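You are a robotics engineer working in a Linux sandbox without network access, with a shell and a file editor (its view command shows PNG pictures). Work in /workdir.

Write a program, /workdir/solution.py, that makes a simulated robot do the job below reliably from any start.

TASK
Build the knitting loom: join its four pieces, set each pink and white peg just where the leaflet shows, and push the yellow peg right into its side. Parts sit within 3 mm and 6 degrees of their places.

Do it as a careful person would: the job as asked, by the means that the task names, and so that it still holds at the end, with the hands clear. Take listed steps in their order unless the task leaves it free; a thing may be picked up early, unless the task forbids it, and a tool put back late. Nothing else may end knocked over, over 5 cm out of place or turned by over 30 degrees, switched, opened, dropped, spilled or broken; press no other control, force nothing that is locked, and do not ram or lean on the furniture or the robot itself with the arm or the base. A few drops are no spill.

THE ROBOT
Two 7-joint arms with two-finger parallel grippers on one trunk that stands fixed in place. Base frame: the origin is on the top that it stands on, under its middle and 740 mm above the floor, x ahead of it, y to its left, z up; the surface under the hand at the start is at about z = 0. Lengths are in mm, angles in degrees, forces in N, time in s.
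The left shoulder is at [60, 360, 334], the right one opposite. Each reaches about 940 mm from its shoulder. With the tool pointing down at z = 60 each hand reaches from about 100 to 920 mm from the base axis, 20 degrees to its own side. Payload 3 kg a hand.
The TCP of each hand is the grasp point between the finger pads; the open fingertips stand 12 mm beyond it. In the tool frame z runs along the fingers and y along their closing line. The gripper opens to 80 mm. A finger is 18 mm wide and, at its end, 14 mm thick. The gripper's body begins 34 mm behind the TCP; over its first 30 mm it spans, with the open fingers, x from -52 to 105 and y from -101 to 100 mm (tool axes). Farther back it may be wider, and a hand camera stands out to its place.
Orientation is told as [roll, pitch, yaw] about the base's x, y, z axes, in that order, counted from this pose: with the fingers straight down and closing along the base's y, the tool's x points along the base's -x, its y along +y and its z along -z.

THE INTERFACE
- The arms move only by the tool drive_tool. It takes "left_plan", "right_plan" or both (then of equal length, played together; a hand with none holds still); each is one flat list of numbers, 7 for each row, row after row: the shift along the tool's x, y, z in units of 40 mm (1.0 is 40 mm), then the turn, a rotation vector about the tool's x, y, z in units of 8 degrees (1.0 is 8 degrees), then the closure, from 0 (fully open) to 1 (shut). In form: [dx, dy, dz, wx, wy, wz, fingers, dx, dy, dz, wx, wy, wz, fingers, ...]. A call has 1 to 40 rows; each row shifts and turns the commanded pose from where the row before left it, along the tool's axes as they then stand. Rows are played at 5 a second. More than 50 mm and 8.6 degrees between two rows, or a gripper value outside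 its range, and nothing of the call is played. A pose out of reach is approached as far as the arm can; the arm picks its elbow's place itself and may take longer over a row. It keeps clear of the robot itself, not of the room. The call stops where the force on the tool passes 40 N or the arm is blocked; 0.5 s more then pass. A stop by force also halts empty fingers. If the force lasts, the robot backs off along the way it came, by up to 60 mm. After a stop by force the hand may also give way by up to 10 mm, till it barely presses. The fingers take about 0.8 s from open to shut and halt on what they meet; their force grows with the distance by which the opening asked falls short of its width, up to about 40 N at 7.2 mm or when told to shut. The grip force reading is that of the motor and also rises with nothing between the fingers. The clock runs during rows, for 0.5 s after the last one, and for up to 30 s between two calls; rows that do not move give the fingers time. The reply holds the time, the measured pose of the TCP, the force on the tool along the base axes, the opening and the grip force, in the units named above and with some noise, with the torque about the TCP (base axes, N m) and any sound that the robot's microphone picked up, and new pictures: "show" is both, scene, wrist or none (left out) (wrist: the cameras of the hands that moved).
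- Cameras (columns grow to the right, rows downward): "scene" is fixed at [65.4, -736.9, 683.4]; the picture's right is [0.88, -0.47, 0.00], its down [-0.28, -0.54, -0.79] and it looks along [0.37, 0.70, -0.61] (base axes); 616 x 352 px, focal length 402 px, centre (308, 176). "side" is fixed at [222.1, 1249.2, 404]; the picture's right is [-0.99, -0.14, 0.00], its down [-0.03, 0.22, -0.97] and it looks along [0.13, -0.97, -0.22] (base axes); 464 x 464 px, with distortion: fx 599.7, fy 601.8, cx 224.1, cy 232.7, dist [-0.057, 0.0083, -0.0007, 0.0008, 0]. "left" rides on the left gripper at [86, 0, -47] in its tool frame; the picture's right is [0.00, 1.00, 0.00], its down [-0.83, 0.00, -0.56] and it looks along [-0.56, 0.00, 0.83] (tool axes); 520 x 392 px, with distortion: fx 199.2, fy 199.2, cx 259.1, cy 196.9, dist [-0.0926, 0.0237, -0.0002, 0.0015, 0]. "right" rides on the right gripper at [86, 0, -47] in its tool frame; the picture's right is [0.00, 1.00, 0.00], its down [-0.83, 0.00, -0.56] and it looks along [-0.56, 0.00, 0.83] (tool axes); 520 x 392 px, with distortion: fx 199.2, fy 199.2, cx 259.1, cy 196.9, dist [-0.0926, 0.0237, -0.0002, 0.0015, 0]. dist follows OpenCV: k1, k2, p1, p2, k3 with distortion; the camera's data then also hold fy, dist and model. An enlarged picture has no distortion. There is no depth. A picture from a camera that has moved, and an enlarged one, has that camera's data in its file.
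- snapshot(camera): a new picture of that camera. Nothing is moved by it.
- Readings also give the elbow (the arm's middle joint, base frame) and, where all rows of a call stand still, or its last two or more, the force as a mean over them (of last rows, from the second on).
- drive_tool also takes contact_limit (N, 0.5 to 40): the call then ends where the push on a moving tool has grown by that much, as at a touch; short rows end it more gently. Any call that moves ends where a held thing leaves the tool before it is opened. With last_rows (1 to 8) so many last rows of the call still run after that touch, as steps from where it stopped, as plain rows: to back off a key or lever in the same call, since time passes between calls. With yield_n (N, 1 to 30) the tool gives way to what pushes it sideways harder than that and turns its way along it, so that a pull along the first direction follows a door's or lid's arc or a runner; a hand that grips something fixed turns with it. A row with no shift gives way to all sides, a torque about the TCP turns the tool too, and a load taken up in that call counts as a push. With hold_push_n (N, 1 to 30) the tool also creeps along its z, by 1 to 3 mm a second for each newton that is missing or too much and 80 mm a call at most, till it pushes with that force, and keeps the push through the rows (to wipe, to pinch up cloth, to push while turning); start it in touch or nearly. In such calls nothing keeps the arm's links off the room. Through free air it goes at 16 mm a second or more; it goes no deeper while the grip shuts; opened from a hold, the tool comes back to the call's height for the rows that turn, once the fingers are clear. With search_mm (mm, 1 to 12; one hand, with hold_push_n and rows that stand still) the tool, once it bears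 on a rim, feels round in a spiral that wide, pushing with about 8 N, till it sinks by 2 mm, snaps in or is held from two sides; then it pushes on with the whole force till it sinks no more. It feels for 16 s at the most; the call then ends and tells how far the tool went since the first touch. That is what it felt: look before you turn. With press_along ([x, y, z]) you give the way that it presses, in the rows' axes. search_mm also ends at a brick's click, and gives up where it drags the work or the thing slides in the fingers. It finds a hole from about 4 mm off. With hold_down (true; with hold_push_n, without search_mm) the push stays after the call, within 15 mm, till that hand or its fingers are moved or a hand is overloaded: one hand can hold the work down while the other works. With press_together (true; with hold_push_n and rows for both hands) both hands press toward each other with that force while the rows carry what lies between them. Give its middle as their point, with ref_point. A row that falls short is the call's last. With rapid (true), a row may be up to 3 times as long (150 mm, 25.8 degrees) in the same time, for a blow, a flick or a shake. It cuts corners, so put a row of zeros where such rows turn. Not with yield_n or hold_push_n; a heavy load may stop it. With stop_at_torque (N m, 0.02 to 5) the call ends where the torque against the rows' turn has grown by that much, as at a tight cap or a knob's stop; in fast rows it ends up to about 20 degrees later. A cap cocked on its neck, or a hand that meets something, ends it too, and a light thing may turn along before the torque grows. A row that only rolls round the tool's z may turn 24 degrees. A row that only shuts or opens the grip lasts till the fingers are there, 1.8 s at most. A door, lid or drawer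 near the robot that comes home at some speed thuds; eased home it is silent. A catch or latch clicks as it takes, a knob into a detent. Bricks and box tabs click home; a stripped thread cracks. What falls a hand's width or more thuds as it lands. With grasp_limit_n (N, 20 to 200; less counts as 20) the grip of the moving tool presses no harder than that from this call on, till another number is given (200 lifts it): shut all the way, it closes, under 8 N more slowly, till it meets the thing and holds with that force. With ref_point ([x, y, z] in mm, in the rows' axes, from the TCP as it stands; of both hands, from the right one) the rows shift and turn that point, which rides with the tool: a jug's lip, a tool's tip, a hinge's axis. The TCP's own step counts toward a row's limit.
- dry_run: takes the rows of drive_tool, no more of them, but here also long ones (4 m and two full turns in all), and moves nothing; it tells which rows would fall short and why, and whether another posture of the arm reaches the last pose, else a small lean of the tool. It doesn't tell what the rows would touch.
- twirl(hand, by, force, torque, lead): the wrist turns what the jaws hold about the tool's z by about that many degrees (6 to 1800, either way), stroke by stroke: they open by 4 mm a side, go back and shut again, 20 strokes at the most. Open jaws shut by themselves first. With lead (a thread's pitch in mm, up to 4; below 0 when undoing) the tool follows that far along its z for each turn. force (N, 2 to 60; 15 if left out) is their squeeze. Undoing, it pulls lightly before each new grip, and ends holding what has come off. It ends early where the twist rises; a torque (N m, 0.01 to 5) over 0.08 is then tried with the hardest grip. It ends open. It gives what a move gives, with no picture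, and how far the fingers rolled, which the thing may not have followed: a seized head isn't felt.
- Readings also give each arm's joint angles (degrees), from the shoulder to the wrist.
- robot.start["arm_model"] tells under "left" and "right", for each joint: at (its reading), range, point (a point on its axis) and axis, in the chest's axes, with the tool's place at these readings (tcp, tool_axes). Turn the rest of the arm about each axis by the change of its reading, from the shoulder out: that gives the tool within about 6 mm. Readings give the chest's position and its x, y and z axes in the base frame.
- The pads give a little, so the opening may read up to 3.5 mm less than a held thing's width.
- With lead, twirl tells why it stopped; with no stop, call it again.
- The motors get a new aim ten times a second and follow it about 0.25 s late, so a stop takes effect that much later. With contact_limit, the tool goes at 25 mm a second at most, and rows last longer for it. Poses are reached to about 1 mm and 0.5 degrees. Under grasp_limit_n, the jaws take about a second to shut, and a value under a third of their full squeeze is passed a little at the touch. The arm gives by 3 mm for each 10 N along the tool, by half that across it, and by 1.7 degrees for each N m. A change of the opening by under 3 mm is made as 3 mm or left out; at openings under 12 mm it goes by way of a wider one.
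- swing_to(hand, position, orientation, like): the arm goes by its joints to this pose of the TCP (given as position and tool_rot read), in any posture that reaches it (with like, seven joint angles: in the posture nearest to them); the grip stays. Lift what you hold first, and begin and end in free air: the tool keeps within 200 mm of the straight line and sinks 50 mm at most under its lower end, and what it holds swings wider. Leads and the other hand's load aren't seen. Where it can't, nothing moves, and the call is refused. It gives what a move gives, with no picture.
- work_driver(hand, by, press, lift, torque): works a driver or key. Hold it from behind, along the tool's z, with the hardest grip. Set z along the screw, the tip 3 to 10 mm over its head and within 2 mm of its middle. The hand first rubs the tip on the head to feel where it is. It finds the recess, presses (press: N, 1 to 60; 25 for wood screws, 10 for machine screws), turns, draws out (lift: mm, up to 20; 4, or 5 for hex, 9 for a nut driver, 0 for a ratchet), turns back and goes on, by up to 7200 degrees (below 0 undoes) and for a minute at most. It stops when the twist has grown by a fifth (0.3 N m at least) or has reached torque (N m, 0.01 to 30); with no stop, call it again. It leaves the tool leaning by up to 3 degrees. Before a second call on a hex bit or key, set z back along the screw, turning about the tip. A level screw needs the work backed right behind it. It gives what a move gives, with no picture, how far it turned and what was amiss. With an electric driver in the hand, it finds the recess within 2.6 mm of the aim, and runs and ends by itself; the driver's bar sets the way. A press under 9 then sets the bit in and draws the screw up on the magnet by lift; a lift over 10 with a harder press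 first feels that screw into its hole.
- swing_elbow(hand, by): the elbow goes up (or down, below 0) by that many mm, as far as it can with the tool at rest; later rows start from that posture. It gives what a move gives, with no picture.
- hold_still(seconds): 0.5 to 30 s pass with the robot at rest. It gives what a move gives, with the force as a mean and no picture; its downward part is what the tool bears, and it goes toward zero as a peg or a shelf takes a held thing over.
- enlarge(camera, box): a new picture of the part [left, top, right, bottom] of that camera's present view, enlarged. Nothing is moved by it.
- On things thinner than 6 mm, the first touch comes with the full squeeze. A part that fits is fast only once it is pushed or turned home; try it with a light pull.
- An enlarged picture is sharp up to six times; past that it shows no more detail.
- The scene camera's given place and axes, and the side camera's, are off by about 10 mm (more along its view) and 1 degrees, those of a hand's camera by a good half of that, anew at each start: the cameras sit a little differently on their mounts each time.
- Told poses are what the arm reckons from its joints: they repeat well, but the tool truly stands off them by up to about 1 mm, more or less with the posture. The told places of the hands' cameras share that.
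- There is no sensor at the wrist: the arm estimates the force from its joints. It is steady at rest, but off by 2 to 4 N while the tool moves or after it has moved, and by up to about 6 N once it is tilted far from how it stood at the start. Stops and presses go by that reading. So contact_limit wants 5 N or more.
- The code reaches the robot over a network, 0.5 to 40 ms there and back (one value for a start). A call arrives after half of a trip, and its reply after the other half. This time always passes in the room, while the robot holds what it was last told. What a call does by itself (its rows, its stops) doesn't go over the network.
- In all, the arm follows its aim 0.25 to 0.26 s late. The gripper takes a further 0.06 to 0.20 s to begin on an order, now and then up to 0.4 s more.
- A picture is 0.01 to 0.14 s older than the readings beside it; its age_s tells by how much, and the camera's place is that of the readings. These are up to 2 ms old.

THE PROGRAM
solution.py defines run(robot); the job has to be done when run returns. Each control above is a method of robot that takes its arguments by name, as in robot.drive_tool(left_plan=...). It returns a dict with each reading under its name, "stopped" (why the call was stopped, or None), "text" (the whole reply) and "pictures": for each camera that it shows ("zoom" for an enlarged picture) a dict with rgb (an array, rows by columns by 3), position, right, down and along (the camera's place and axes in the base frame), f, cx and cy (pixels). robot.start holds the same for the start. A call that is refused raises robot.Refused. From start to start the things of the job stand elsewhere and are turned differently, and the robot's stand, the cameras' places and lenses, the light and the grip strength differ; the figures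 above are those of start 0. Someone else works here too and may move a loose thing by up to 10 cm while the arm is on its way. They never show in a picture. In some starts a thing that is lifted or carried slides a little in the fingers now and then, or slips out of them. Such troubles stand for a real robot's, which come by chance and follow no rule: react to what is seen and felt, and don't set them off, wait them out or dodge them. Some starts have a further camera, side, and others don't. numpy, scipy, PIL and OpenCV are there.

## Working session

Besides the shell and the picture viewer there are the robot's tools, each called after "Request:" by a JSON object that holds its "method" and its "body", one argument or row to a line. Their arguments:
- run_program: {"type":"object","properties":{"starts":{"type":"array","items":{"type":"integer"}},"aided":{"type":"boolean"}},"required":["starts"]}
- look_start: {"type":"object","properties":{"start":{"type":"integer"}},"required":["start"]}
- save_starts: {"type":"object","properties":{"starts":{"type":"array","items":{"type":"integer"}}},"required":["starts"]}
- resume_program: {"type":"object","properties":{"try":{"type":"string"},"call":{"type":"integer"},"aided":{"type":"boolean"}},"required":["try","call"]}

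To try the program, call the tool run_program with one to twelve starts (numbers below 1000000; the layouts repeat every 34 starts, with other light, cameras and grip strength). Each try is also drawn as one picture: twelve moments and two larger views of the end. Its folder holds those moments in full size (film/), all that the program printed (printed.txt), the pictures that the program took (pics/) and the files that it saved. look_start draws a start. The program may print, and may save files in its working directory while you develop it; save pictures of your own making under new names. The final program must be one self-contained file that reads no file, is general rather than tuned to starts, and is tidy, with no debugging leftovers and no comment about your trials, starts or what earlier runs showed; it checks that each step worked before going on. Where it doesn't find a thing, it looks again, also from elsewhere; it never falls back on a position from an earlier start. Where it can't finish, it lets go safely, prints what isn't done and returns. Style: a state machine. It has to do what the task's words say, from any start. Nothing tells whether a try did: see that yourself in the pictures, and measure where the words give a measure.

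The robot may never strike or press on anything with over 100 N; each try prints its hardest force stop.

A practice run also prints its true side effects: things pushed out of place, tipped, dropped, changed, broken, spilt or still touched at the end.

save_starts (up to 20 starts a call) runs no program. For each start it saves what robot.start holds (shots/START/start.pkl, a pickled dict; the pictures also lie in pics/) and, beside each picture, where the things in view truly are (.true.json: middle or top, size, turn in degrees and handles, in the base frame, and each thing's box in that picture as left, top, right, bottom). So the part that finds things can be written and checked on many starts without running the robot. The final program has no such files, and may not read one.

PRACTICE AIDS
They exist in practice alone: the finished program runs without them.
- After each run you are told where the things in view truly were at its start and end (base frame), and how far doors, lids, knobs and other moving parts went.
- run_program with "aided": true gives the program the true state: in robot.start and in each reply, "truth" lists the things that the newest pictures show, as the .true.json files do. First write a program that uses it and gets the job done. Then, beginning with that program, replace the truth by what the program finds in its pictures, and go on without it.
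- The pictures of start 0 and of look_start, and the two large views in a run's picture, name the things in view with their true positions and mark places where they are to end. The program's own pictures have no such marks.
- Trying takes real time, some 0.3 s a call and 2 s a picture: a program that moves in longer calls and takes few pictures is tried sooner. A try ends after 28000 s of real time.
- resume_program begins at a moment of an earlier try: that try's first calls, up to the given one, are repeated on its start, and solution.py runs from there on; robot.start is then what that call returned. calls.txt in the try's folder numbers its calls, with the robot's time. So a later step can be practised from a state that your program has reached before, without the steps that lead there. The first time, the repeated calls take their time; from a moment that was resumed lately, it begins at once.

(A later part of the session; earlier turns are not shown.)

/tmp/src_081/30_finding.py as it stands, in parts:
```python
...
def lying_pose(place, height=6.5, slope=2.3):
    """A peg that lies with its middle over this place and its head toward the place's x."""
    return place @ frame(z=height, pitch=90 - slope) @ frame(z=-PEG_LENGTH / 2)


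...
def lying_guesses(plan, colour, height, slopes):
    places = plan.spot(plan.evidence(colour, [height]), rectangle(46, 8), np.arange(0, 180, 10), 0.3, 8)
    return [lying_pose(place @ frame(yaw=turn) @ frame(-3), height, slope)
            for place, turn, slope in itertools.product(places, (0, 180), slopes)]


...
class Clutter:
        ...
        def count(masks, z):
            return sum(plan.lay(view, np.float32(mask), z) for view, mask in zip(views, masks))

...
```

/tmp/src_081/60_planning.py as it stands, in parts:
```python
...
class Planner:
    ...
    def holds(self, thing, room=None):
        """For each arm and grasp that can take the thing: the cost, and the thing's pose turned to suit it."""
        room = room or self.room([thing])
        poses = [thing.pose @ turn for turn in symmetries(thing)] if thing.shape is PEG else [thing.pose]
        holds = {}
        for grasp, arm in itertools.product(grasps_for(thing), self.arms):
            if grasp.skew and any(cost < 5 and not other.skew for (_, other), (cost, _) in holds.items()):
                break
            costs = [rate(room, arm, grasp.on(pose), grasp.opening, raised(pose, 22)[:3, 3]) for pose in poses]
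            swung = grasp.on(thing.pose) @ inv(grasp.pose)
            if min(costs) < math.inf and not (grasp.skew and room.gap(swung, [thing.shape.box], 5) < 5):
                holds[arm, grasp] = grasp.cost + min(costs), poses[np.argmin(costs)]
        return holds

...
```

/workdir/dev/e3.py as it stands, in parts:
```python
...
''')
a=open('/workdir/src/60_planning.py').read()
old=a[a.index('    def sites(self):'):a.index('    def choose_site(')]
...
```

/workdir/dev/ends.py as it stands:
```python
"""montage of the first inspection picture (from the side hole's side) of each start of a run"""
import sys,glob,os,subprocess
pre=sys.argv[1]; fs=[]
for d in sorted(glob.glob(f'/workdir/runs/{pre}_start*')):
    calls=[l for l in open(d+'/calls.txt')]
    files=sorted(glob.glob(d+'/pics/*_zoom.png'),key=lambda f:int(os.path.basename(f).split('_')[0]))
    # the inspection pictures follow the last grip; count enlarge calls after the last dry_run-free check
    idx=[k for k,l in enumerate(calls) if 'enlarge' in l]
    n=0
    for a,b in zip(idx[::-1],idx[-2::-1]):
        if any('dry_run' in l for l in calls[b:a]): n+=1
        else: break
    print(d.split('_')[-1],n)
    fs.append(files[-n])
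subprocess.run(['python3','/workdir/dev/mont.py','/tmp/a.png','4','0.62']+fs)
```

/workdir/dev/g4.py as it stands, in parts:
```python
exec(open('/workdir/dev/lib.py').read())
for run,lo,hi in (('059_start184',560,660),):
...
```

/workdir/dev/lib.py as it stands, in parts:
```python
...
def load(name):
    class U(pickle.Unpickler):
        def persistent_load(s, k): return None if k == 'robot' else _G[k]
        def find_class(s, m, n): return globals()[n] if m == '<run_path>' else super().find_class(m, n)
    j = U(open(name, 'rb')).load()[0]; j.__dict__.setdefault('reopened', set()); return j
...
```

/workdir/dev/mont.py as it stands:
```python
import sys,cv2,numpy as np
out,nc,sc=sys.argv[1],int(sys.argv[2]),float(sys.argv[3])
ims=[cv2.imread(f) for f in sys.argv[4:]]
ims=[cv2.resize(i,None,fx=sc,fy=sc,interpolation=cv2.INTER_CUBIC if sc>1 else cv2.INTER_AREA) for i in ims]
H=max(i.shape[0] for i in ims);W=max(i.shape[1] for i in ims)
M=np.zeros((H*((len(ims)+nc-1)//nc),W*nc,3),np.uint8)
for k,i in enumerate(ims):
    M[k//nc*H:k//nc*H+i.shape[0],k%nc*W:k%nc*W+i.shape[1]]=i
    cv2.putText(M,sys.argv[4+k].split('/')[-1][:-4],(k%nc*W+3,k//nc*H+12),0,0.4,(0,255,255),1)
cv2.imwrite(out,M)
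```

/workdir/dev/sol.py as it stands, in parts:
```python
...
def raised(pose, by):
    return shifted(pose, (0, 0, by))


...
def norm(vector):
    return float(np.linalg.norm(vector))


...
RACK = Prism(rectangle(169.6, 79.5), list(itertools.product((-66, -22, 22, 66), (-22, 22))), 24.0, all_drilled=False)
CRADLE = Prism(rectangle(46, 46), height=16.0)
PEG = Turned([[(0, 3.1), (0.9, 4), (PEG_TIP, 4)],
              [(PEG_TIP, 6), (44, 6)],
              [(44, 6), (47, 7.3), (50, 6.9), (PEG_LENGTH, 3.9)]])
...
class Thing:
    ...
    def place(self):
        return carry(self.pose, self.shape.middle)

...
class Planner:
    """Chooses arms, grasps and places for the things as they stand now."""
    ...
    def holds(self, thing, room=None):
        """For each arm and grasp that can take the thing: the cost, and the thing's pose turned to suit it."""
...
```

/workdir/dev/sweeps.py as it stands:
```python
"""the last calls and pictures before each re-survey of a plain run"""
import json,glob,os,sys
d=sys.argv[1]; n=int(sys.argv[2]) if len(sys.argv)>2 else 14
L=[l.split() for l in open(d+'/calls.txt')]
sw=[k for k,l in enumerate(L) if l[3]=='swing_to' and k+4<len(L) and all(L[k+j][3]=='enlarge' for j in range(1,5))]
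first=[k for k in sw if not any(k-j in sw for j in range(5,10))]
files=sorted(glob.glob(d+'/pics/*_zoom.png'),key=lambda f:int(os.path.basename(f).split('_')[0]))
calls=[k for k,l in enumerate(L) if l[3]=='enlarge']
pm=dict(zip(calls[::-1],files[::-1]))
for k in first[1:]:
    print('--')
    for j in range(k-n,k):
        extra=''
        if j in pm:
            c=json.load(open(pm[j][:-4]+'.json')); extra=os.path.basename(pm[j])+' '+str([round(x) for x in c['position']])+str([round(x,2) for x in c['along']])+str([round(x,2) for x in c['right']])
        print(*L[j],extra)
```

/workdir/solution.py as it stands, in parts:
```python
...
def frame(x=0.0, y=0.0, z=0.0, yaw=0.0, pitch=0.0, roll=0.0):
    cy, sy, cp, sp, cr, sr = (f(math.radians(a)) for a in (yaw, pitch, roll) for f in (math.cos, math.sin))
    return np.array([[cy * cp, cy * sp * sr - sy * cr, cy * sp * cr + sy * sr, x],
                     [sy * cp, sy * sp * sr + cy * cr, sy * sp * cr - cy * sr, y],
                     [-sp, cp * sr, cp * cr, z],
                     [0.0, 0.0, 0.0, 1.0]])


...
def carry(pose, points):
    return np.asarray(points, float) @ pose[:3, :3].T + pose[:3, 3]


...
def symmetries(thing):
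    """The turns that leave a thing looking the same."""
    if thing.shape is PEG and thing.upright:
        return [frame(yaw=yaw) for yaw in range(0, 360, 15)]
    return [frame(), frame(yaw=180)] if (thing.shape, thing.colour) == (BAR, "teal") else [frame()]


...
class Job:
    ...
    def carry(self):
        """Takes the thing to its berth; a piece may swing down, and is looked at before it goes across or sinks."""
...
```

```bash
cd /workdir && grep -n "^ON_TABLE\|^FALLEN" src/*.py; grep -n "def symmetries" -A14 src/*.py; grep -n "def fetch" -A62 src/70_job.py; grep -n "def refit" -A22 src/70_job.py; grep -n "def square_up" -A25 src/70_job.py; grep -n "def settled" -A16 src/*.py; cat > /tmp/w10.py <<'E'
exec(open('/workdir/dev/lib.py').read())
j=load('/workdir/runs/084_start264/after1.pkl')
peg=min((t for t in j.things if t.shape is PEG),key=lambda t:norm(t.place-[326,-824,6]))
keep=[t for t in j.things if t.shape in (RACK,CRADLE) or t.colour=='yellow']
for z in (7,6.5,6,5.5,5,4.5,4):
    p=replace(peg,pose=raised(peg.pose,z-peg.place[2]))
    print(z,len(Planner(j.rig.arms,j.clutter,keep+[p]).holds(p)))
E
python3 /tmp/w10.py
```

```text
src/30_finding.py:3:ON_TABLE = (6, 6, 0.7, 0.4, 0.4, 8)
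src/30_finding.py:4:FALLEN = (6, 6, 4, 8, 8, 8)
src/55_loom.py:158:def symmetries(thing):
src/55_loom.py-159-    """The turns that leave a thing looking the same."""
src/55_loom.py-160-    if thing.shape is PEG and thing.upright:
src/55_loom.py-161-        return [frame(yaw=yaw) for yaw in range(0, 360, 15)]
src/55_loom.py-162-    return [frame(), frame(yaw=180)] if (thing.shape, thing.colour) == (BAR, "teal") else [frame()]
248:    def fetch(self):
249-        """Goes to the thing, finds it anew from above and from close by, and grips it."""
250-        task, arm = self.task, self.task.arm
251-        arm.grip(task.grasp.opening)
252-        arm.move(*self.way_to(arm, task.over_pick))
253-        task.thing.pose = task.origin
254-        view = arm.look(task.thing.bounds)
255-        if self.lies_reversed(task.thing, view):
256-            return State.CHOOSE
257-        task.origin = self.refit(task.thing, view, 6)
258-        arm.move(arm.drift @ raised(task.pick, 45))
259-        if task.grasp in CRADLE_GRASPS:
260-            self.reach_into_cradle()
261-        else:
262-            self.reach_down()
263-        if not task.grasp.opening:
264-            return State.SLIDE
265-        arm.grip(0)
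266-        self.held = inv(arm.pose) @ arm.drift @ task.pick @ inv(task.grasp.pose)
267-        self.held = self.gripped = shifted(self.held, [0, -(self.held @ task.grasp.pose)[1, 3], 0])
268-        self.check_grip()
269-        if task.thing in self.loom.parts.values():
270-            return State.SLIDE
271-        return State.SEAT if self.loom.engaged(task.berth, task.thing) else State.CARRY
272-
273-    def reach_down(self):
274-        task, arm = self.task, self.task.arm
275-        arm.move(arm.drift @ task.pick, step=10, contact_limit=TOUCH)
276-        self.look_between_fingers()
277-        if apart(arm.pose, arm.drift @ task.pick) > 0.7:
278-            arm.move(arm.drift @ task.pick, step=3)
279-
280-    def reach_into_cradle(self):
281-        """Lowers the fingers between the cradle's posts; after a touch it tries a little farther along the peg."""
282-        task, arm = self.task, self.task.arm
283-        arm.move(arm.drift @ raised(task.pick, 11), step=10, contact_limit=TOUCH)
284-        self.look_between_fingers()
285-        for along in (0, -1.5, 1.5, -3, 3):
286-            pick = arm.drift @ task.grasp.on(task.origin @ frame(z=along))
287-            stopped = arm.try_move(raised(pick, 11), pick, step=2.5, contact_limit=TOUCH)
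288-            self.look_between_fingers()
289-            if not stopped:
290-                return
291-        raise Trouble("the fingers do not pass between the cradle's posts")
292-
293-    def look_between_fingers(self):
294-        task = self.task
295-        task.origin = self.refit(task.thing, task.arm.look(task.thing.bounds), 3, least=POOR)
296-
297-    def slide(self):
298-        """Shoves a loose bar, or draws the whole loom, across the table."""
299-        task, arm, start = self.task, self.task.arm, self.task.arm.pose
300-        arm.try_move(shifted(start, (task.berth.pose - task.origin)[:3, 3] * [1, 1, 0]), step=4, contact_limit=TOUCH)
301-        for piece in self.loom.pieces if task.grasp.opening else []:
302-            piece.pose = shifted(piece.pose, (arm.pose - start)[:3, 3] * [1, 1, 0])
303-        self.loom.settle()
304-        self.let_go()
305-        return State.SURVEY
306-
307-    def carry(self):
308-        """Takes the thing to its berth; a piece may swing down, and is looked at before it goes across or sinks."""
309-        task, arm = self.task, self.task.arm
310-        way = self.way_to(arm, task.over_berth(self.held), task.thing)
569:    def refit(self, thing, view, reach, berth=None, least=FAIR):
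570-        """Finds a thing that is not held where it should be, give or take `reach`, unless it is out of sight."""
571-        fit = self.fit_resting(thing, view, reach, berth)
572-        if fit.sought > 25:
573-            if fit.quality < least:
574-                raise Trouble(f"the {thing.name} is not where it was")
575-            thing.pose = replace(thing, pose=fit.pose).settled().pose
576-        return thing.pose
577-
578-    def lies_reversed(self, thing, view):
579-        """Whether a piece turns out to have its holes on the other face, or a lying peg its head at the other end.
580-
581-        Its pose is then put right.
582-        """
583-        if thing.shape is not PEG:
584-            pose = self.refit(thing, view, 6)
585-            thing.pose = faced(thing, [view], neighbours(thing, self.things)).settled().pose
586-            return thing.pose[:3, 2] @ pose[:3, 2] < 0
587-        if thing.upright:
588-            return False
589-        pose, own = thing.pose, self.fit_resting(thing, view, 6)
590-        thing.pose = end_for_end(pose)
591-        other = self.fit_resting(thing, view, 6)
src/10_shapes.py:255:    def settled(self, play=FLAT):
src/10_shapes.py-256-        """The thing with its pose made exact, if it is a piece or a rack that lies flat to within the play."""
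src/10_shapes.py-257-        return self if self.shape is PEG or self.rise > play else replace(self, pose=levelled(self.pose))
src/10_shapes.py-258-
src/10_shapes.py-259-
src/10_shapes.py-260-def hidden(points, eye, things):
src/10_shapes.py-261-    """Which points lie behind one of the things."""
src/10_shapes.py-262-    behind = np.zeros(len(points), bool)
src/10_shapes.py-263-    for thing in things:
src/10_shapes.py-264-        back = inv(thing.pose)
src/10_shapes.py-265-        behind[~behind] = thing.shape.hides(carry(back, points[~behind]), carry(back, eye))
src/10_shapes.py-266-    return behind
src/10_shapes.py-267-
src/10_shapes.py-268-
src/10_shapes.py-269-class Group:
src/10_shapes.py-270-    """Things taken as one rigid shape, whose frame is the base's."""
src/10_shapes.py-271-
7 20
6.5 20
6 20
5.5 6
5 0
4.5 0
4 0
```

```bash
cd /workdir && grep -n "6\.5\|^PEG_LENGTH\|^PEG_TIP" src/*.py; grep -n "def place" -A4 src/10_shapes.py; grep -n "self.middle" src/10_shapes.py
```

```text
src/10_shapes.py:6:PEG_LENGTH = 52.5
src/10_shapes.py:7:PEG_TIP = 14.0
src/10_shapes.py:135:                               [(4, 4.5), (9, 4.5), (16, 6.3), (23, 6.3), (30, 6.3), (37, 6.3), (length - 6.5, 7.8)]])
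src/30_finding.py:205:def lying_pose(place, height=6.5, slope=2.3):
src/30_finding.py:247:    loose = lying_guesses(plan, colour, 6.5, [2.3])
225:    def place(self):
226-        return carry(self.pose, self.shape.middle)
227-
228-    @property
229-    def bounds(self):
43:        self.middle = np.mean(self.box, 1)
81:        if eye[2] - self.middle[2] < 0.25 * norm(eye - self.middle):
132:        self.middle = np.mean(self.box, 1)
149:        ahead = (self.middle - eye) / norm(self.middle - eye)
275:        self.middle = self.balls[:, :3].mean(0)
```

```bash
cd /workdir && python3 - <<'E'
def sub(p,old,new):
    s=open(p).read(); assert s.count(old)==1,(p,old); open(p,'w').write(s.replace(old,new))
sub('src/10_shapes.py','PEG_TIP = 14.0\n','PEG_TIP = 14.0\nLYING_HEIGHT = 6.5\n')
sub('src/30_finding.py','def lying_pose(place, height=6.5, slope=2.3):','def lying_pose(place, height=LYING_HEIGHT, slope=2.3):')
sub('src/30_finding.py','lying_guesses(plan, colour, 6.5, [2.3])','lying_guesses(plan, colour, LYING_HEIGHT, [2.3])')
sub('src/60_planning.py','''        poses = [thing.pose @ turn for turn in symmetries(thing)] if thing.shape is PEG else [thing.pose]
''','''        above_table = raised(thing.pose, max(0.0, LYING_HEIGHT - thing.place[2]))
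        poses = [above_table @ turn for turn in symmetries(thing)] if thing.shape is PEG else [thing.pose]
''')
E
bash dev/build.sh && python3 /tmp/w10.py && diff /tmp/solution_081.py solution.py; python3 -m pyflakes solution.py 2>/dev/null; awk 'length>120' solution.py | wc -l; python3 -c "
exec(open('solution.py').read()); print(carry(lying_pose(frame()),PEG.middle))"; cp solution.py /tmp/solution_086.py
```

```text
7 20
6.5 20
6 20
5.5 20
5 20
4.5 20
4 20
117a118
> LYING_HEIGHT = 6.5
881c882
< def lying_pose(place, height=6.5, slope=2.3):
---
> def lying_pose(place, height=LYING_HEIGHT, slope=2.3):
923c924
<     loose = lying_guesses(plan, colour, 6.5, [2.3])
---
>     loose = lying_guesses(plan, colour, LYING_HEIGHT, [2.3])
1303a1305,1306
>         """Pictures of the whole view.  They lag behind the readings, so the arm has to come to rest first."""
>         self.rig.call("hold_still", seconds=0.6)
1752c1755,1756
<         poses = [thing.pose @ turn for turn in symmetries(thing)] if thing.shape is PEG else [thing.pose]
---
>         above_table = raised(thing.pose, max(0.0, LYING_HEIGHT - thing.place[2]))
>         poses = [above_table @ turn for turn in symmetries(thing)] if thing.shape is PEG else [thing.pose]
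0
[0.  0.  6.5]
```

Request:
{"method": "run_program", "body": {
  "starts": [270,271,272,273,274,275,276,277]
}}

```text
start 270: the program ran to its end; ended at 858 s after 645 calls; force stops 0; side effects: none; picture: runs/086_start270/film.png
truly, at the start (base frame, mm): knitting loom bar middle [286.0, -61.0, 11.0], turned -120.0 degrees; knitting loom bar middle [429.0, -40.0, 11.0], turned -128.0 degrees; knitting loom bend middle [134.0, 102.0, 11.0], turned -77.0 degrees; knitting loom bend middle [317.0, -242.0, 11.0], turned -54.0 degrees; loom peg middle [279.0, 314.0, 26.0], turned 41.0 degrees; loom peg middle [308.0, 163.0, 36.0], turned -93.0 degrees; loom peg middle [354.0, 204.0, 36.0], turned -93.0 degrees; loom peg middle [352.0, 161.0, 36.0], turned -93.0 degrees; loom peg middle [398.0, 202.0, 36.0], turned -93.0 degrees; loom peg middle [385.0, 134.0, 26.0], turned -13.0 degrees; loom peg middle [403.0, 317.0, 26.0], turned -165.0 degrees; loom peg middle [216.0, -332.0, 26.0], turned 131.0 degrees; loom peg middle [281.0, -465.0, 26.0], turned 124.0 degrees; loom peg middle [313.0, -358.0, 36.0], turned -90.0 degrees; loom peg middle [313.0, -402.0, 36.0], turned -90.0 degrees; loom peg middle [357.0, -358.0, 36.0], turned -90.0 degrees
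truly, at the end (base frame, mm): knitting loom bar middle [390.0, 528.0, 11.0], turned -74.0 degrees; knitting loom bar middle [486.0, 554.0, 11.0], turned -74.0 degrees; knitting loom bend middle [462.0, 455.0, 11.0], turned -75.0 degrees; knitting loom bend middle [414.0, 628.0, 11.0], turned 105.0 degrees; loom peg middle [400.0, 492.0, 34.0], turned 44.0 degrees; loom peg middle [392.0, 635.0, 34.0], turned -16.0 degrees; loom peg middle [462.0, 627.0, 34.0], turned -30.0 degrees; loom peg middle [447.0, 437.0, 34.0], turned -56.0 degrees; loom peg middle [380.0, 565.0, 34.0], turned -42.0 degrees; loom peg middle [486.0, 554.0, 34.0], turned 57.0 degrees; loom peg middle [503.0, 480.0, 34.0], turned -138.0 degrees; loom peg middle [497.0, 518.0, 34.0], turned -140.0 degrees; loom peg middle [373.0, 603.0, 34.0], turned -41.0 degrees; loom peg middle [414.0, 456.0, 34.0], turned 11.0 degrees; loom peg middle [484.0, 446.0, 34.0], turned 63.0 degrees; loom peg middle [429.0, 646.0, 34.0], turned -9.0 degrees
The loom is built.

start 271: the program ran to its end; ended at 942 s after 707 calls; force stops 0; side effects: none; picture: runs/086_start271/film.png
truly, at the start (base frame, mm): knitting loom bar middle [291.0, -103.0, 11.0], turned 81.0 degrees; knitting loom bar middle [152.0, 66.0, 11.0], turned 75.0 degrees; knitting loom bend middle [290.0, 431.0, 11.0], turned -94.0 degrees; knitting loom bend middle [106.0, -148.0, 11.0], turned 61.0 degrees; loom peg middle [262.0, 274.0, 6.0], turned 78.0 degrees; loom peg middle [203.0, 233.0, 26.0], turned 172.0 degrees; loom peg middle [347.0, 243.0, 36.0], turned -106.0 degrees; loom peg middle [335.0, 201.0, 36.0], turned -106.0 degrees; loom peg middle [389.0, 231.0, 36.0], turned -106.0 degrees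; loom peg middle [377.0, 189.0, 36.0], turned -106.0 degrees; loom peg middle [491.0, 326.0, 26.0], turned 147.0 degrees; loom peg middle [279.0, -281.0, 36.0], turned -89.0 degrees; loom peg middle [225.0, -385.0, 26.0], turned 12.0 degrees; loom peg middle [323.0, -280.0, 36.0], turned -89.0 degrees; loom peg middle [202.0, -429.0, 26.0], turned -99.0 degrees; loom peg middle [367.0, -279.0, 36.0], turned -89.0 degrees
truly, at the end (base frame, mm): knitting loom bar middle [495.0, -449.0, 11.0], turned -89.0 degrees; knitting loom bar middle [595.0, -448.0, 11.0], turned 91.0 degrees; knitting loom bend middle [542.0, -359.0, 11.0], turned 91.0 degrees; knitting loom bend middle [546.0, -538.0, 11.0], turned -89.0 degrees; loom peg middle [594.0, -448.0, 34.0], turned -2.0 degrees; loom peg middle [527.0, -552.0, 34.0], turned -177.0 degrees; loom peg middle [592.0, -525.0, 34.0], turned 179.0 degrees; loom peg middle [496.0, -487.0, 34.0], turned -178.0 degrees; loom peg middle [589.0, -371.0, 34.0], turned 168.0 degrees; loom peg middle [523.0, -346.0, 34.0], turned 171.0 degrees; loom peg middle [494.0, -411.0, 34.0], turned -33.0 degrees; loom peg middle [595.0, -486.0, 34.0], turned 95.0 degrees; loom peg middle [593.0, -410.0, 34.0], turned 74.0 degrees; loom peg middle [495.0, -449.0, 34.0], turned -36.0 degrees; loom peg middle [561.0, -345.0, 34.0], turned -114.0 degrees; loom peg middle [566.0, -552.0, 34.0], turned -111.0 degrees
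The loom is built.

start 272: the program ran to its end; ended at 925 s after 719 calls; force stops 0; side effects: none; picture: runs/086_start272/film.png
truly, at the start (base frame, mm): knitting loom bar middle [207.0, -142.0, 11.0], turned -75.0 degrees; knitting loom bar middle [363.0, 153.0, 11.0], turned -160.0 degrees; knitting loom bend middle [272.0, -12.0, 11.0], turned -94.0 degrees; knitting loom bend middle [427.0, -106.0, 11.0], turned -80.0 degrees; loom peg middle [308.0, 336.0, 26.0], turned -92.0 degrees; loom peg middle [364.0, 316.0, 36.0], turned -118.0 degrees; loom peg middle [439.0, 380.0, 6.0], turned 162.0 degrees; loom peg middle [402.0, 296.0, 36.0], turned -118.0 degrees; loom peg middle [462.0, 314.0, 36.0], turned -118.0 degrees; loom peg middle [410.0, 235.0, 6.0], turned 152.0 degrees; loom peg middle [530.0, 295.0, 26.0], turned 170.0 degrees; loom peg middle [228.0, -239.0, 26.0], turned 178.0 degrees; loom peg middle [250.0, -349.0, 26.0], turned 96.0 degrees; loom peg middle [432.0, -291.0, 26.0], turned 61.0 degrees; loom peg middle [408.0, -355.0, 36.0], turned -111.0 degrees; loom peg middle [465.0, -330.0, 36.0], turned -111.0 degrees
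truly, at the end (base frame, mm): knitting loom bar middle [304.0, 58.0, 11.0], turned -164.0 degrees; knitting loom bar middle [331.0, -38.0, 11.0], turned 16.0 degrees; knitting loom bend middle [404.0, 35.0, 11.0], turned 16.0 degrees; knitting loom bend middle [231.0, -14.0, 11.0], turned -165.0 degrees; loom peg middle [331.0, -38.0, 34.0], turned -128.0 degrees; loom peg middle [256.0, -55.0, 34.0], turned 150.0 degrees; loom peg middle [412.0, 57.0, 34.0], turned 79.0 degrees; loom peg middle [341.0, 68.0, 34.0], turned -152.0 degrees; loom peg middle [404.0, -13.0, 34.0], turned -148.0 degrees; loom peg middle [213.0, 1.0, 34.0], turned 153.0 degrees; loom peg middle [268.0, 48.0, 34.0], turned 80.0 degrees; loom peg middle [232.0, 34.0, 34.0], turned -170.0 degrees; loom peg middle [378.0, 76.0, 34.0], turned -159.0 degrees; loom peg middle [294.0, -48.0, 34.0], turned 60.0 degrees; loom peg middle [367.0, -27.0, 34.0], turned -77.0 degrees; loom peg middle [223.0, -36.0, 34.0], turned -45.0 degrees
FETCH: the teal bend is not where it was
The loom is built.

start 273: the program ran to its end; ended at 794 s after 594 calls; force stops 0; side effects: none; picture: runs/086_start273/film.png
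truly, at the start (base frame, mm): knitting loom bar middle [140.0, 122.0, 11.0], turned -95.0 degrees; knitting loom bar middle [453.0, 148.0, 11.0], turned -108.0 degrees; knitting loom bend middle [324.0, 80.0, 11.0], turned -64.0 degrees; knitting loom bend middle [353.0, -67.0, 11.0], turned -131.0 degrees; loom peg middle [340.0, 401.0, 26.0], turned 57.0 degrees; loom peg middle [202.0, 296.0, 36.0], turned -86.0 degrees; loom peg middle [243.0, 343.0, 36.0], turned -86.0 degrees; loom peg middle [246.0, 299.0, 36.0], turned -86.0 degrees; loom peg middle [287.0, 346.0, 36.0], turned -86.0 degrees; loom peg middle [290.0, 302.0, 36.0], turned -86.0 degrees; loom peg middle [470.0, 286.0, 26.0], turned 53.0 degrees; loom peg middle [258.0, -253.0, 36.0], turned -88.0 degrees; loom peg middle [302.0, -251.0, 36.0], turned -88.0 degrees; loom peg middle [304.0, -295.0, 36.0], turned -88.0 degrees; loom peg middle [334.0, -204.0, 6.0], turned -180.0 degrees; loom peg middle [347.0, -293.0, 36.0], turned -88.0 degrees
truly, at the end (base frame, mm): knitting loom bar middle [388.0, 545.0, 11.0], turned -75.0 degrees; knitting loom bar middle [486.0, 568.0, 11.0], turned -75.0 degrees; knitting loom bend middle [415.0, 644.0, 11.0], turned 103.0 degrees; knitting loom bend middle [459.0, 470.0, 11.0], turned -77.0 degrees; loom peg middle [486.0, 568.0, 34.0], turned 89.0 degrees; loom peg middle [463.0, 642.0, 34.0], turned -111.0 degrees; loom peg middle [444.0, 452.0, 34.0], turned -71.0 degrees; loom peg middle [393.0, 653.0, 34.0], turned 15.0 degrees; loom peg middle [398.0, 509.0, 34.0], turned -54.0 degrees; loom peg middle [379.0, 582.0, 34.0], turned -26.0 degrees; loom peg middle [501.0, 493.0, 34.0], turned 85.0 degrees; loom peg middle [476.0, 605.0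, 34.0], turned 26.0 degrees; loom peg middle [373.0, 620.0, 34.0], turned -106.0 degrees; loom peg middle [495.0, 532.0, 34.0], turned -32.0 degrees; loom peg middle [430.0, 662.0, 34.0], turned 30.0 degrees; loom peg middle [481.0, 461.0, 34.0], turned -42.0 degrees
The loom is built.

start 274: the program ran to its end; ended at 882 s after 718 calls; force stops 0; side effects: none; picture: runs/086_start274/film.png
truly, at the start (base frame, mm): knitting loom bar middle [307.0, -190.0, 11.0], turned -15.0 degrees; knitting loom bar middle [334.0, -62.0, 11.0], turned 67.0 degrees; knitting loom bend middle [141.0, -31.0, 11.0], turned -78.0 degrees; knitting loom bend middle [102.0, -533.0, 11.0], turned -1.0 degrees; loom peg middle [185.0, 168.0, 26.0], turned 170.0 degrees; loom peg middle [269.0, 68.0, 36.0], turned -90.0 degrees; loom peg middle [313.0, 112.0, 36.0], turned -90.0 degrees; loom peg middle [313.0, 68.0, 36.0], turned -90.0 degrees; loom peg middle [357.0, 112.0, 36.0], turned -90.0 degrees; loom peg middle [357.0, 68.0, 36.0], turned -90.0 degrees; loom peg middle [401.0, 112.0, 36.0], turned -90.0 degrees; loom peg middle [274.0, -557.0, 36.0], turned -90.0 degrees; loom peg middle [274.0, -601.0, 36.0], turned -90.0 degrees; loom peg middle [318.0, -557.0, 36.0], turned -90.0 degrees; loom peg middle [318.0, -601.0, 36.0], turned -90.0 degrees; loom peg middle [362.0, -557.0, 36.0], turned -90.0 degrees
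truly, at the end (base frame, mm): knitting loom bar middle [317.0, -148.0, 11.0], turned 136.0 degrees; knitting loom bar middle [247.0, -219.0, 11.0], turned 136.0 degrees; knitting loom bend middle [347.0, -245.0, 11.0], turned -44.0 degrees; knitting loom bend middle [217.0, -121.0, 11.0], turned 136.0 degrees; loom peg middle [306.0, -269.0, 34.0], turned -115.0 degrees; loom peg middle [290.0, -122.0, 34.0], turned -129.0 degrees; loom peg middle [344.0, -174.0, 34.0], turned -128.0 degrees; loom peg middle [221.0, -98.0, 34.0], turned -109.0 degrees; loom peg middle [370.0, -241.0, 34.0], turned -102.0 degrees; loom peg middle [248.0, -219.0, 34.0], turned -143.0 degrees; loom peg middle [195.0, -163.0, 34.0], turned -148.0 degrees; loom peg middle [220.0, -193.0, 34.0], turned 13.0 degrees; loom peg middle [275.0, -245.0, 34.0], turned -34.0 degrees; loom peg middle [194.0, -125.0, 34.0], turned 12.0 degrees; loom peg middle [370.0, -203.0, 34.0], turned 71.0 degrees; loom peg middle [344.0, -269.0, 34.0], turned -32.0 degrees
FETCH: the teal bar is not where it was
The loom is built.

start 275: the program ran to its end; ended at 901 s after 661 calls; force stops 0; side effects: none; picture: runs/086_start275/film.png
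truly, at the start (base frame, mm): knitting loom bar middle [209.0, -313.0, 11.0], turned -60.0 degrees; knitting loom bar middle [416.0, -192.0, 11.0], turned -96.0 degrees; knitting loom bend middle [98.0, -144.0, 11.0], turned 151.0 degrees; knitting loom bend middle [358.0, -365.0, 11.0], turned -141.0 degrees; loom peg middle [241.0, 140.0, 26.0], turned -58.0 degrees; loom peg middle [326.0, 38.0, 36.0], turned -113.0 degrees; loom peg middle [384.0, 61.0, 36.0], turned -113.0 degrees; loom peg middle [367.0, 21.0, 36.0], turned -113.0 degrees; loom peg middle [424.0, 45.0, 36.0], turned -113.0 degrees; loom peg middle [407.0, 4.0, 36.0], turned -113.0 degrees; loom peg middle [508.0, 25.0, 6.0], turned -81.0 degrees; loom peg middle [248.0, -459.0, 26.0], turned -122.0 degrees; loom peg middle [292.0, -627.0, 26.0], turned -137.0 degrees; loom peg middle [313.0, -508.0, 36.0], turned -90.0 degrees; loom peg middle [313.0, -552.0, 36.0], turned -90.0 degrees; loom peg middle [357.0, -508.0, 36.0], turned -90.0 degrees
truly, at the end (base frame, mm): knitting loom bar middle [459.0, 250.0, 11.0], turned 150.0 degrees; knitting loom bar middle [409.0, 164.0, 11.0], turned -30.0 degrees; knitting loom bend middle [512.0, 163.0, 11.0], turned -30.0 degrees; knitting loom bend middle [356.0, 251.0, 11.0], turned 150.0 degrees; loom peg middle [426.0, 269.0, 34.0], turned -73.0 degrees; loom peg middle [345.0, 205.0, 34.0], turned -133.0 degrees; loom peg middle [492.0, 231.0, 34.0], turned -135.0 degrees; loom peg middle [409.0, 164.0, 34.0], turned -135.0 degrees; loom peg middle [478.0, 129.0, 34.0], turned -108.0 degrees; loom peg middle [533.0, 173.0, 34.0], turned -107.0 degrees; loom peg middle [354.0, 275.0, 34.0], turned 161.0 degrees; loom peg middle [335.0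, 242.0, 34.0], turned -24.0 degrees; loom peg middle [376.0, 182.0, 34.0], turned -48.0 degrees; loom peg middle [391.0, 285.0, 34.0], turned -64.0 degrees; loom peg middle [524.0, 209.0, 34.0], turned 89.0 degrees; loom peg middle [459.0, 250.0, 34.0], turned 32.0 degrees
The loom is built.

start 276: the program ran to its end; ended at 754 s after 576 calls; force stops 0; side effects: none; picture: runs/086_start276/film.png
truly, at the start (base frame, mm): knitting loom bar middle [187.0, -614.0, 11.0], turned 130.0 degrees; knitting loom bar middle [365.0, -541.0, 11.0], turned -15.0 degrees; knitting loom bend middle [345.0, -335.0, 11.0], turned -142.0 degrees; knitting loom bend middle [354.0, -676.0, 11.0], turned 7.0 degrees; loom peg middle [114.0, -220.0, 26.0], turned 128.0 degrees; loom peg middle [288.0, -180.0, 36.0], turned -103.0 degrees; loom peg middle [341.0, -147.0, 36.0], turned -103.0 degrees; loom peg middle [330.0, -190.0, 36.0], turned -103.0 degrees; loom peg middle [383.0, -157.0, 36.0], turned -103.0 degrees; loom peg middle [373.0, -200.0, 36.0], turned -103.0 degrees; loom peg middle [426.0, -168.0, 36.0], turned -103.0 degrees; loom peg middle [283.0, -843.0, 36.0], turned -78.0 degrees; loom peg middle [159.0, -793.0, 26.0], turned -92.0 degrees; loom peg middle [326.0, -834.0, 36.0], turned -78.0 degrees; loom peg middle [336.0, -877.0, 36.0], turned -78.0 degrees; loom peg middle [369.0, -825.0, 36.0], turned -78.0 degrees
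truly, at the end (base frame, mm): knitting loom bar middle [365.0, 62.0, 11.0], turned -75.0 degrees; knitting loom bar middle [461.0, 88.0, 11.0], turned 105.0 degrees; knitting loom bend middle [435.0, -12.0, 11.0], turned -75.0 degrees; knitting loom bend middle [390.0, 162.0, 11.0], turned 105.0 degrees; loom peg middle [461.0, 87.0, 34.0], turned -158.0 degrees; loom peg middle [438.0, 161.0, 34.0], turned -74.0 degrees; loom peg middle [477.0, 13.0, 34.0], turned -90.0 degrees; loom peg middle [374.0, 26.0, 34.0], turned -121.0 degrees; loom peg middle [355.0, 99.0, 34.0], turned -43.0 degrees; loom peg middle [368.0, 170.0, 34.0], turned -44.0 degrees; loom peg middle [420.0, -30.0, 34.0], turned -58.0 degrees; loom peg middle [405.0, 180.0, 34.0], turned 144.0 degrees; loom peg middle [451.0, 124.0, 34.0], turned 28.0 degrees; loom peg middle [349.0, 137.0, 34.0], turned 25.0 degrees; loom peg middle [365.0, 62.0, 34.0], turned 29.0 degrees; loom peg middle [388.0, -10.0, 34.0], turned 46.0 degrees
The loom is built.

start 277: the program ran to its end; ended at 1000 s after 841 calls; force stops 0; side effects: none; picture: runs/086_start277/film.png
truly, at the start (base frame, mm): knitting loom bar middle [205.0, -181.0, 11.0], turned -138.0 degrees; knitting loom bar middle [374.0, -77.0, 11.0], turned 8.0 degrees; knitting loom bend middle [293.0, 59.0, 11.0], turned 96.0 degrees; knitting loom bend middle [359.0, -193.0, 11.0], turned 66.0 degrees; loom peg middle [146.0, 243.0, 26.0], turned -16.0 degrees; loom peg middle [281.0, 180.0, 36.0], turned -98.0 degrees; loom peg middle [331.0, 217.0, 36.0], turned -98.0 degrees; loom peg middle [325.0, 174.0, 36.0], turned -98.0 degrees; loom peg middle [374.0, 211.0, 36.0], turned -98.0 degrees;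 loom peg middle [368.0, 167.0, 36.0], turned -98.0 degrees; loom peg middle [418.0, 205.0, 36.0], turned -98.0 degrees; loom peg middle [216.0, -366.0, 26.0], turned -121.0 degrees; loom peg middle [281.0, -490.0, 26.0], turned 9.0 degrees; loom peg middle [331.0, -420.0, 36.0], turned -88.0 degrees; loom peg middle [332.0, -464.0, 36.0], turned -88.0 degrees; loom peg middle [375.0, -419.0, 36.0], turned -88.0 degrees
truly, at the end (base frame, mm): knitting loom bar middle [274.0, -59.0, 11.0], turned -74.0 degrees; knitting loom bar middle [370.0, -33.0, 11.0], turned -74.0 degrees; knitting loom bend middle [346.0, -133.0, 11.0], turned -75.0 degrees; knitting loom bend middle [297.0, 40.0, 11.0], turned 106.0 degrees; loom peg middle [387.0, -108.0, 34.0], turned -71.0 degrees; loom peg middle [275.0, 48.0, 34.0], turned -136.0 degrees; loom peg middle [369.0, -33.0, 34.0], turned -118.0 degrees; loom peg middle [284.0, -96.0, 34.0], turned -115.0 degrees; loom peg middle [263.0, -23.0, 34.0], turned -145.0 degrees; loom peg middle [345.0, 40.0, 34.0], turned -130.0 degrees; loom peg middle [331.0, -151.0, 34.0], turned -136.0 degrees; loom peg middle [298.0, -132.0, 34.0], turned -31.0 degrees; loom peg middle [311.0, 59.0, 34.0], turned 72.0 degrees; loom peg middle [368.0, -141.0, 34.0], turned -16.0 degrees; loom peg middle [274.0, -59.0, 34.0], turned 41.0 degrees; loom peg middle [359.0, 4.0, 34.0], turned -29.0 degrees
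CARRY: the left hand did not arrive: stopped in row 4 (left hand): the held thing left the tool; the commanded pose is now the measured one
FETCH: the teal bend is not where it was
CARRY: the left hand did not arrive: stopped in row 4 (left hand): the held thing left the tool; the commanded pose is now the measured one
The loom is built.
```

```bash
cd /workdir; python3 dev/ends.py 086; for s in 272 274 277; do echo == $s; python3 dev/sweeps.py runs/086_start$s | cut -c1-110; done
```

```text
start270 2
start271 2
start272 2
start273 2
start274 2
start275 2
start276 1
start277 2
== 272
== 274
== 277
```

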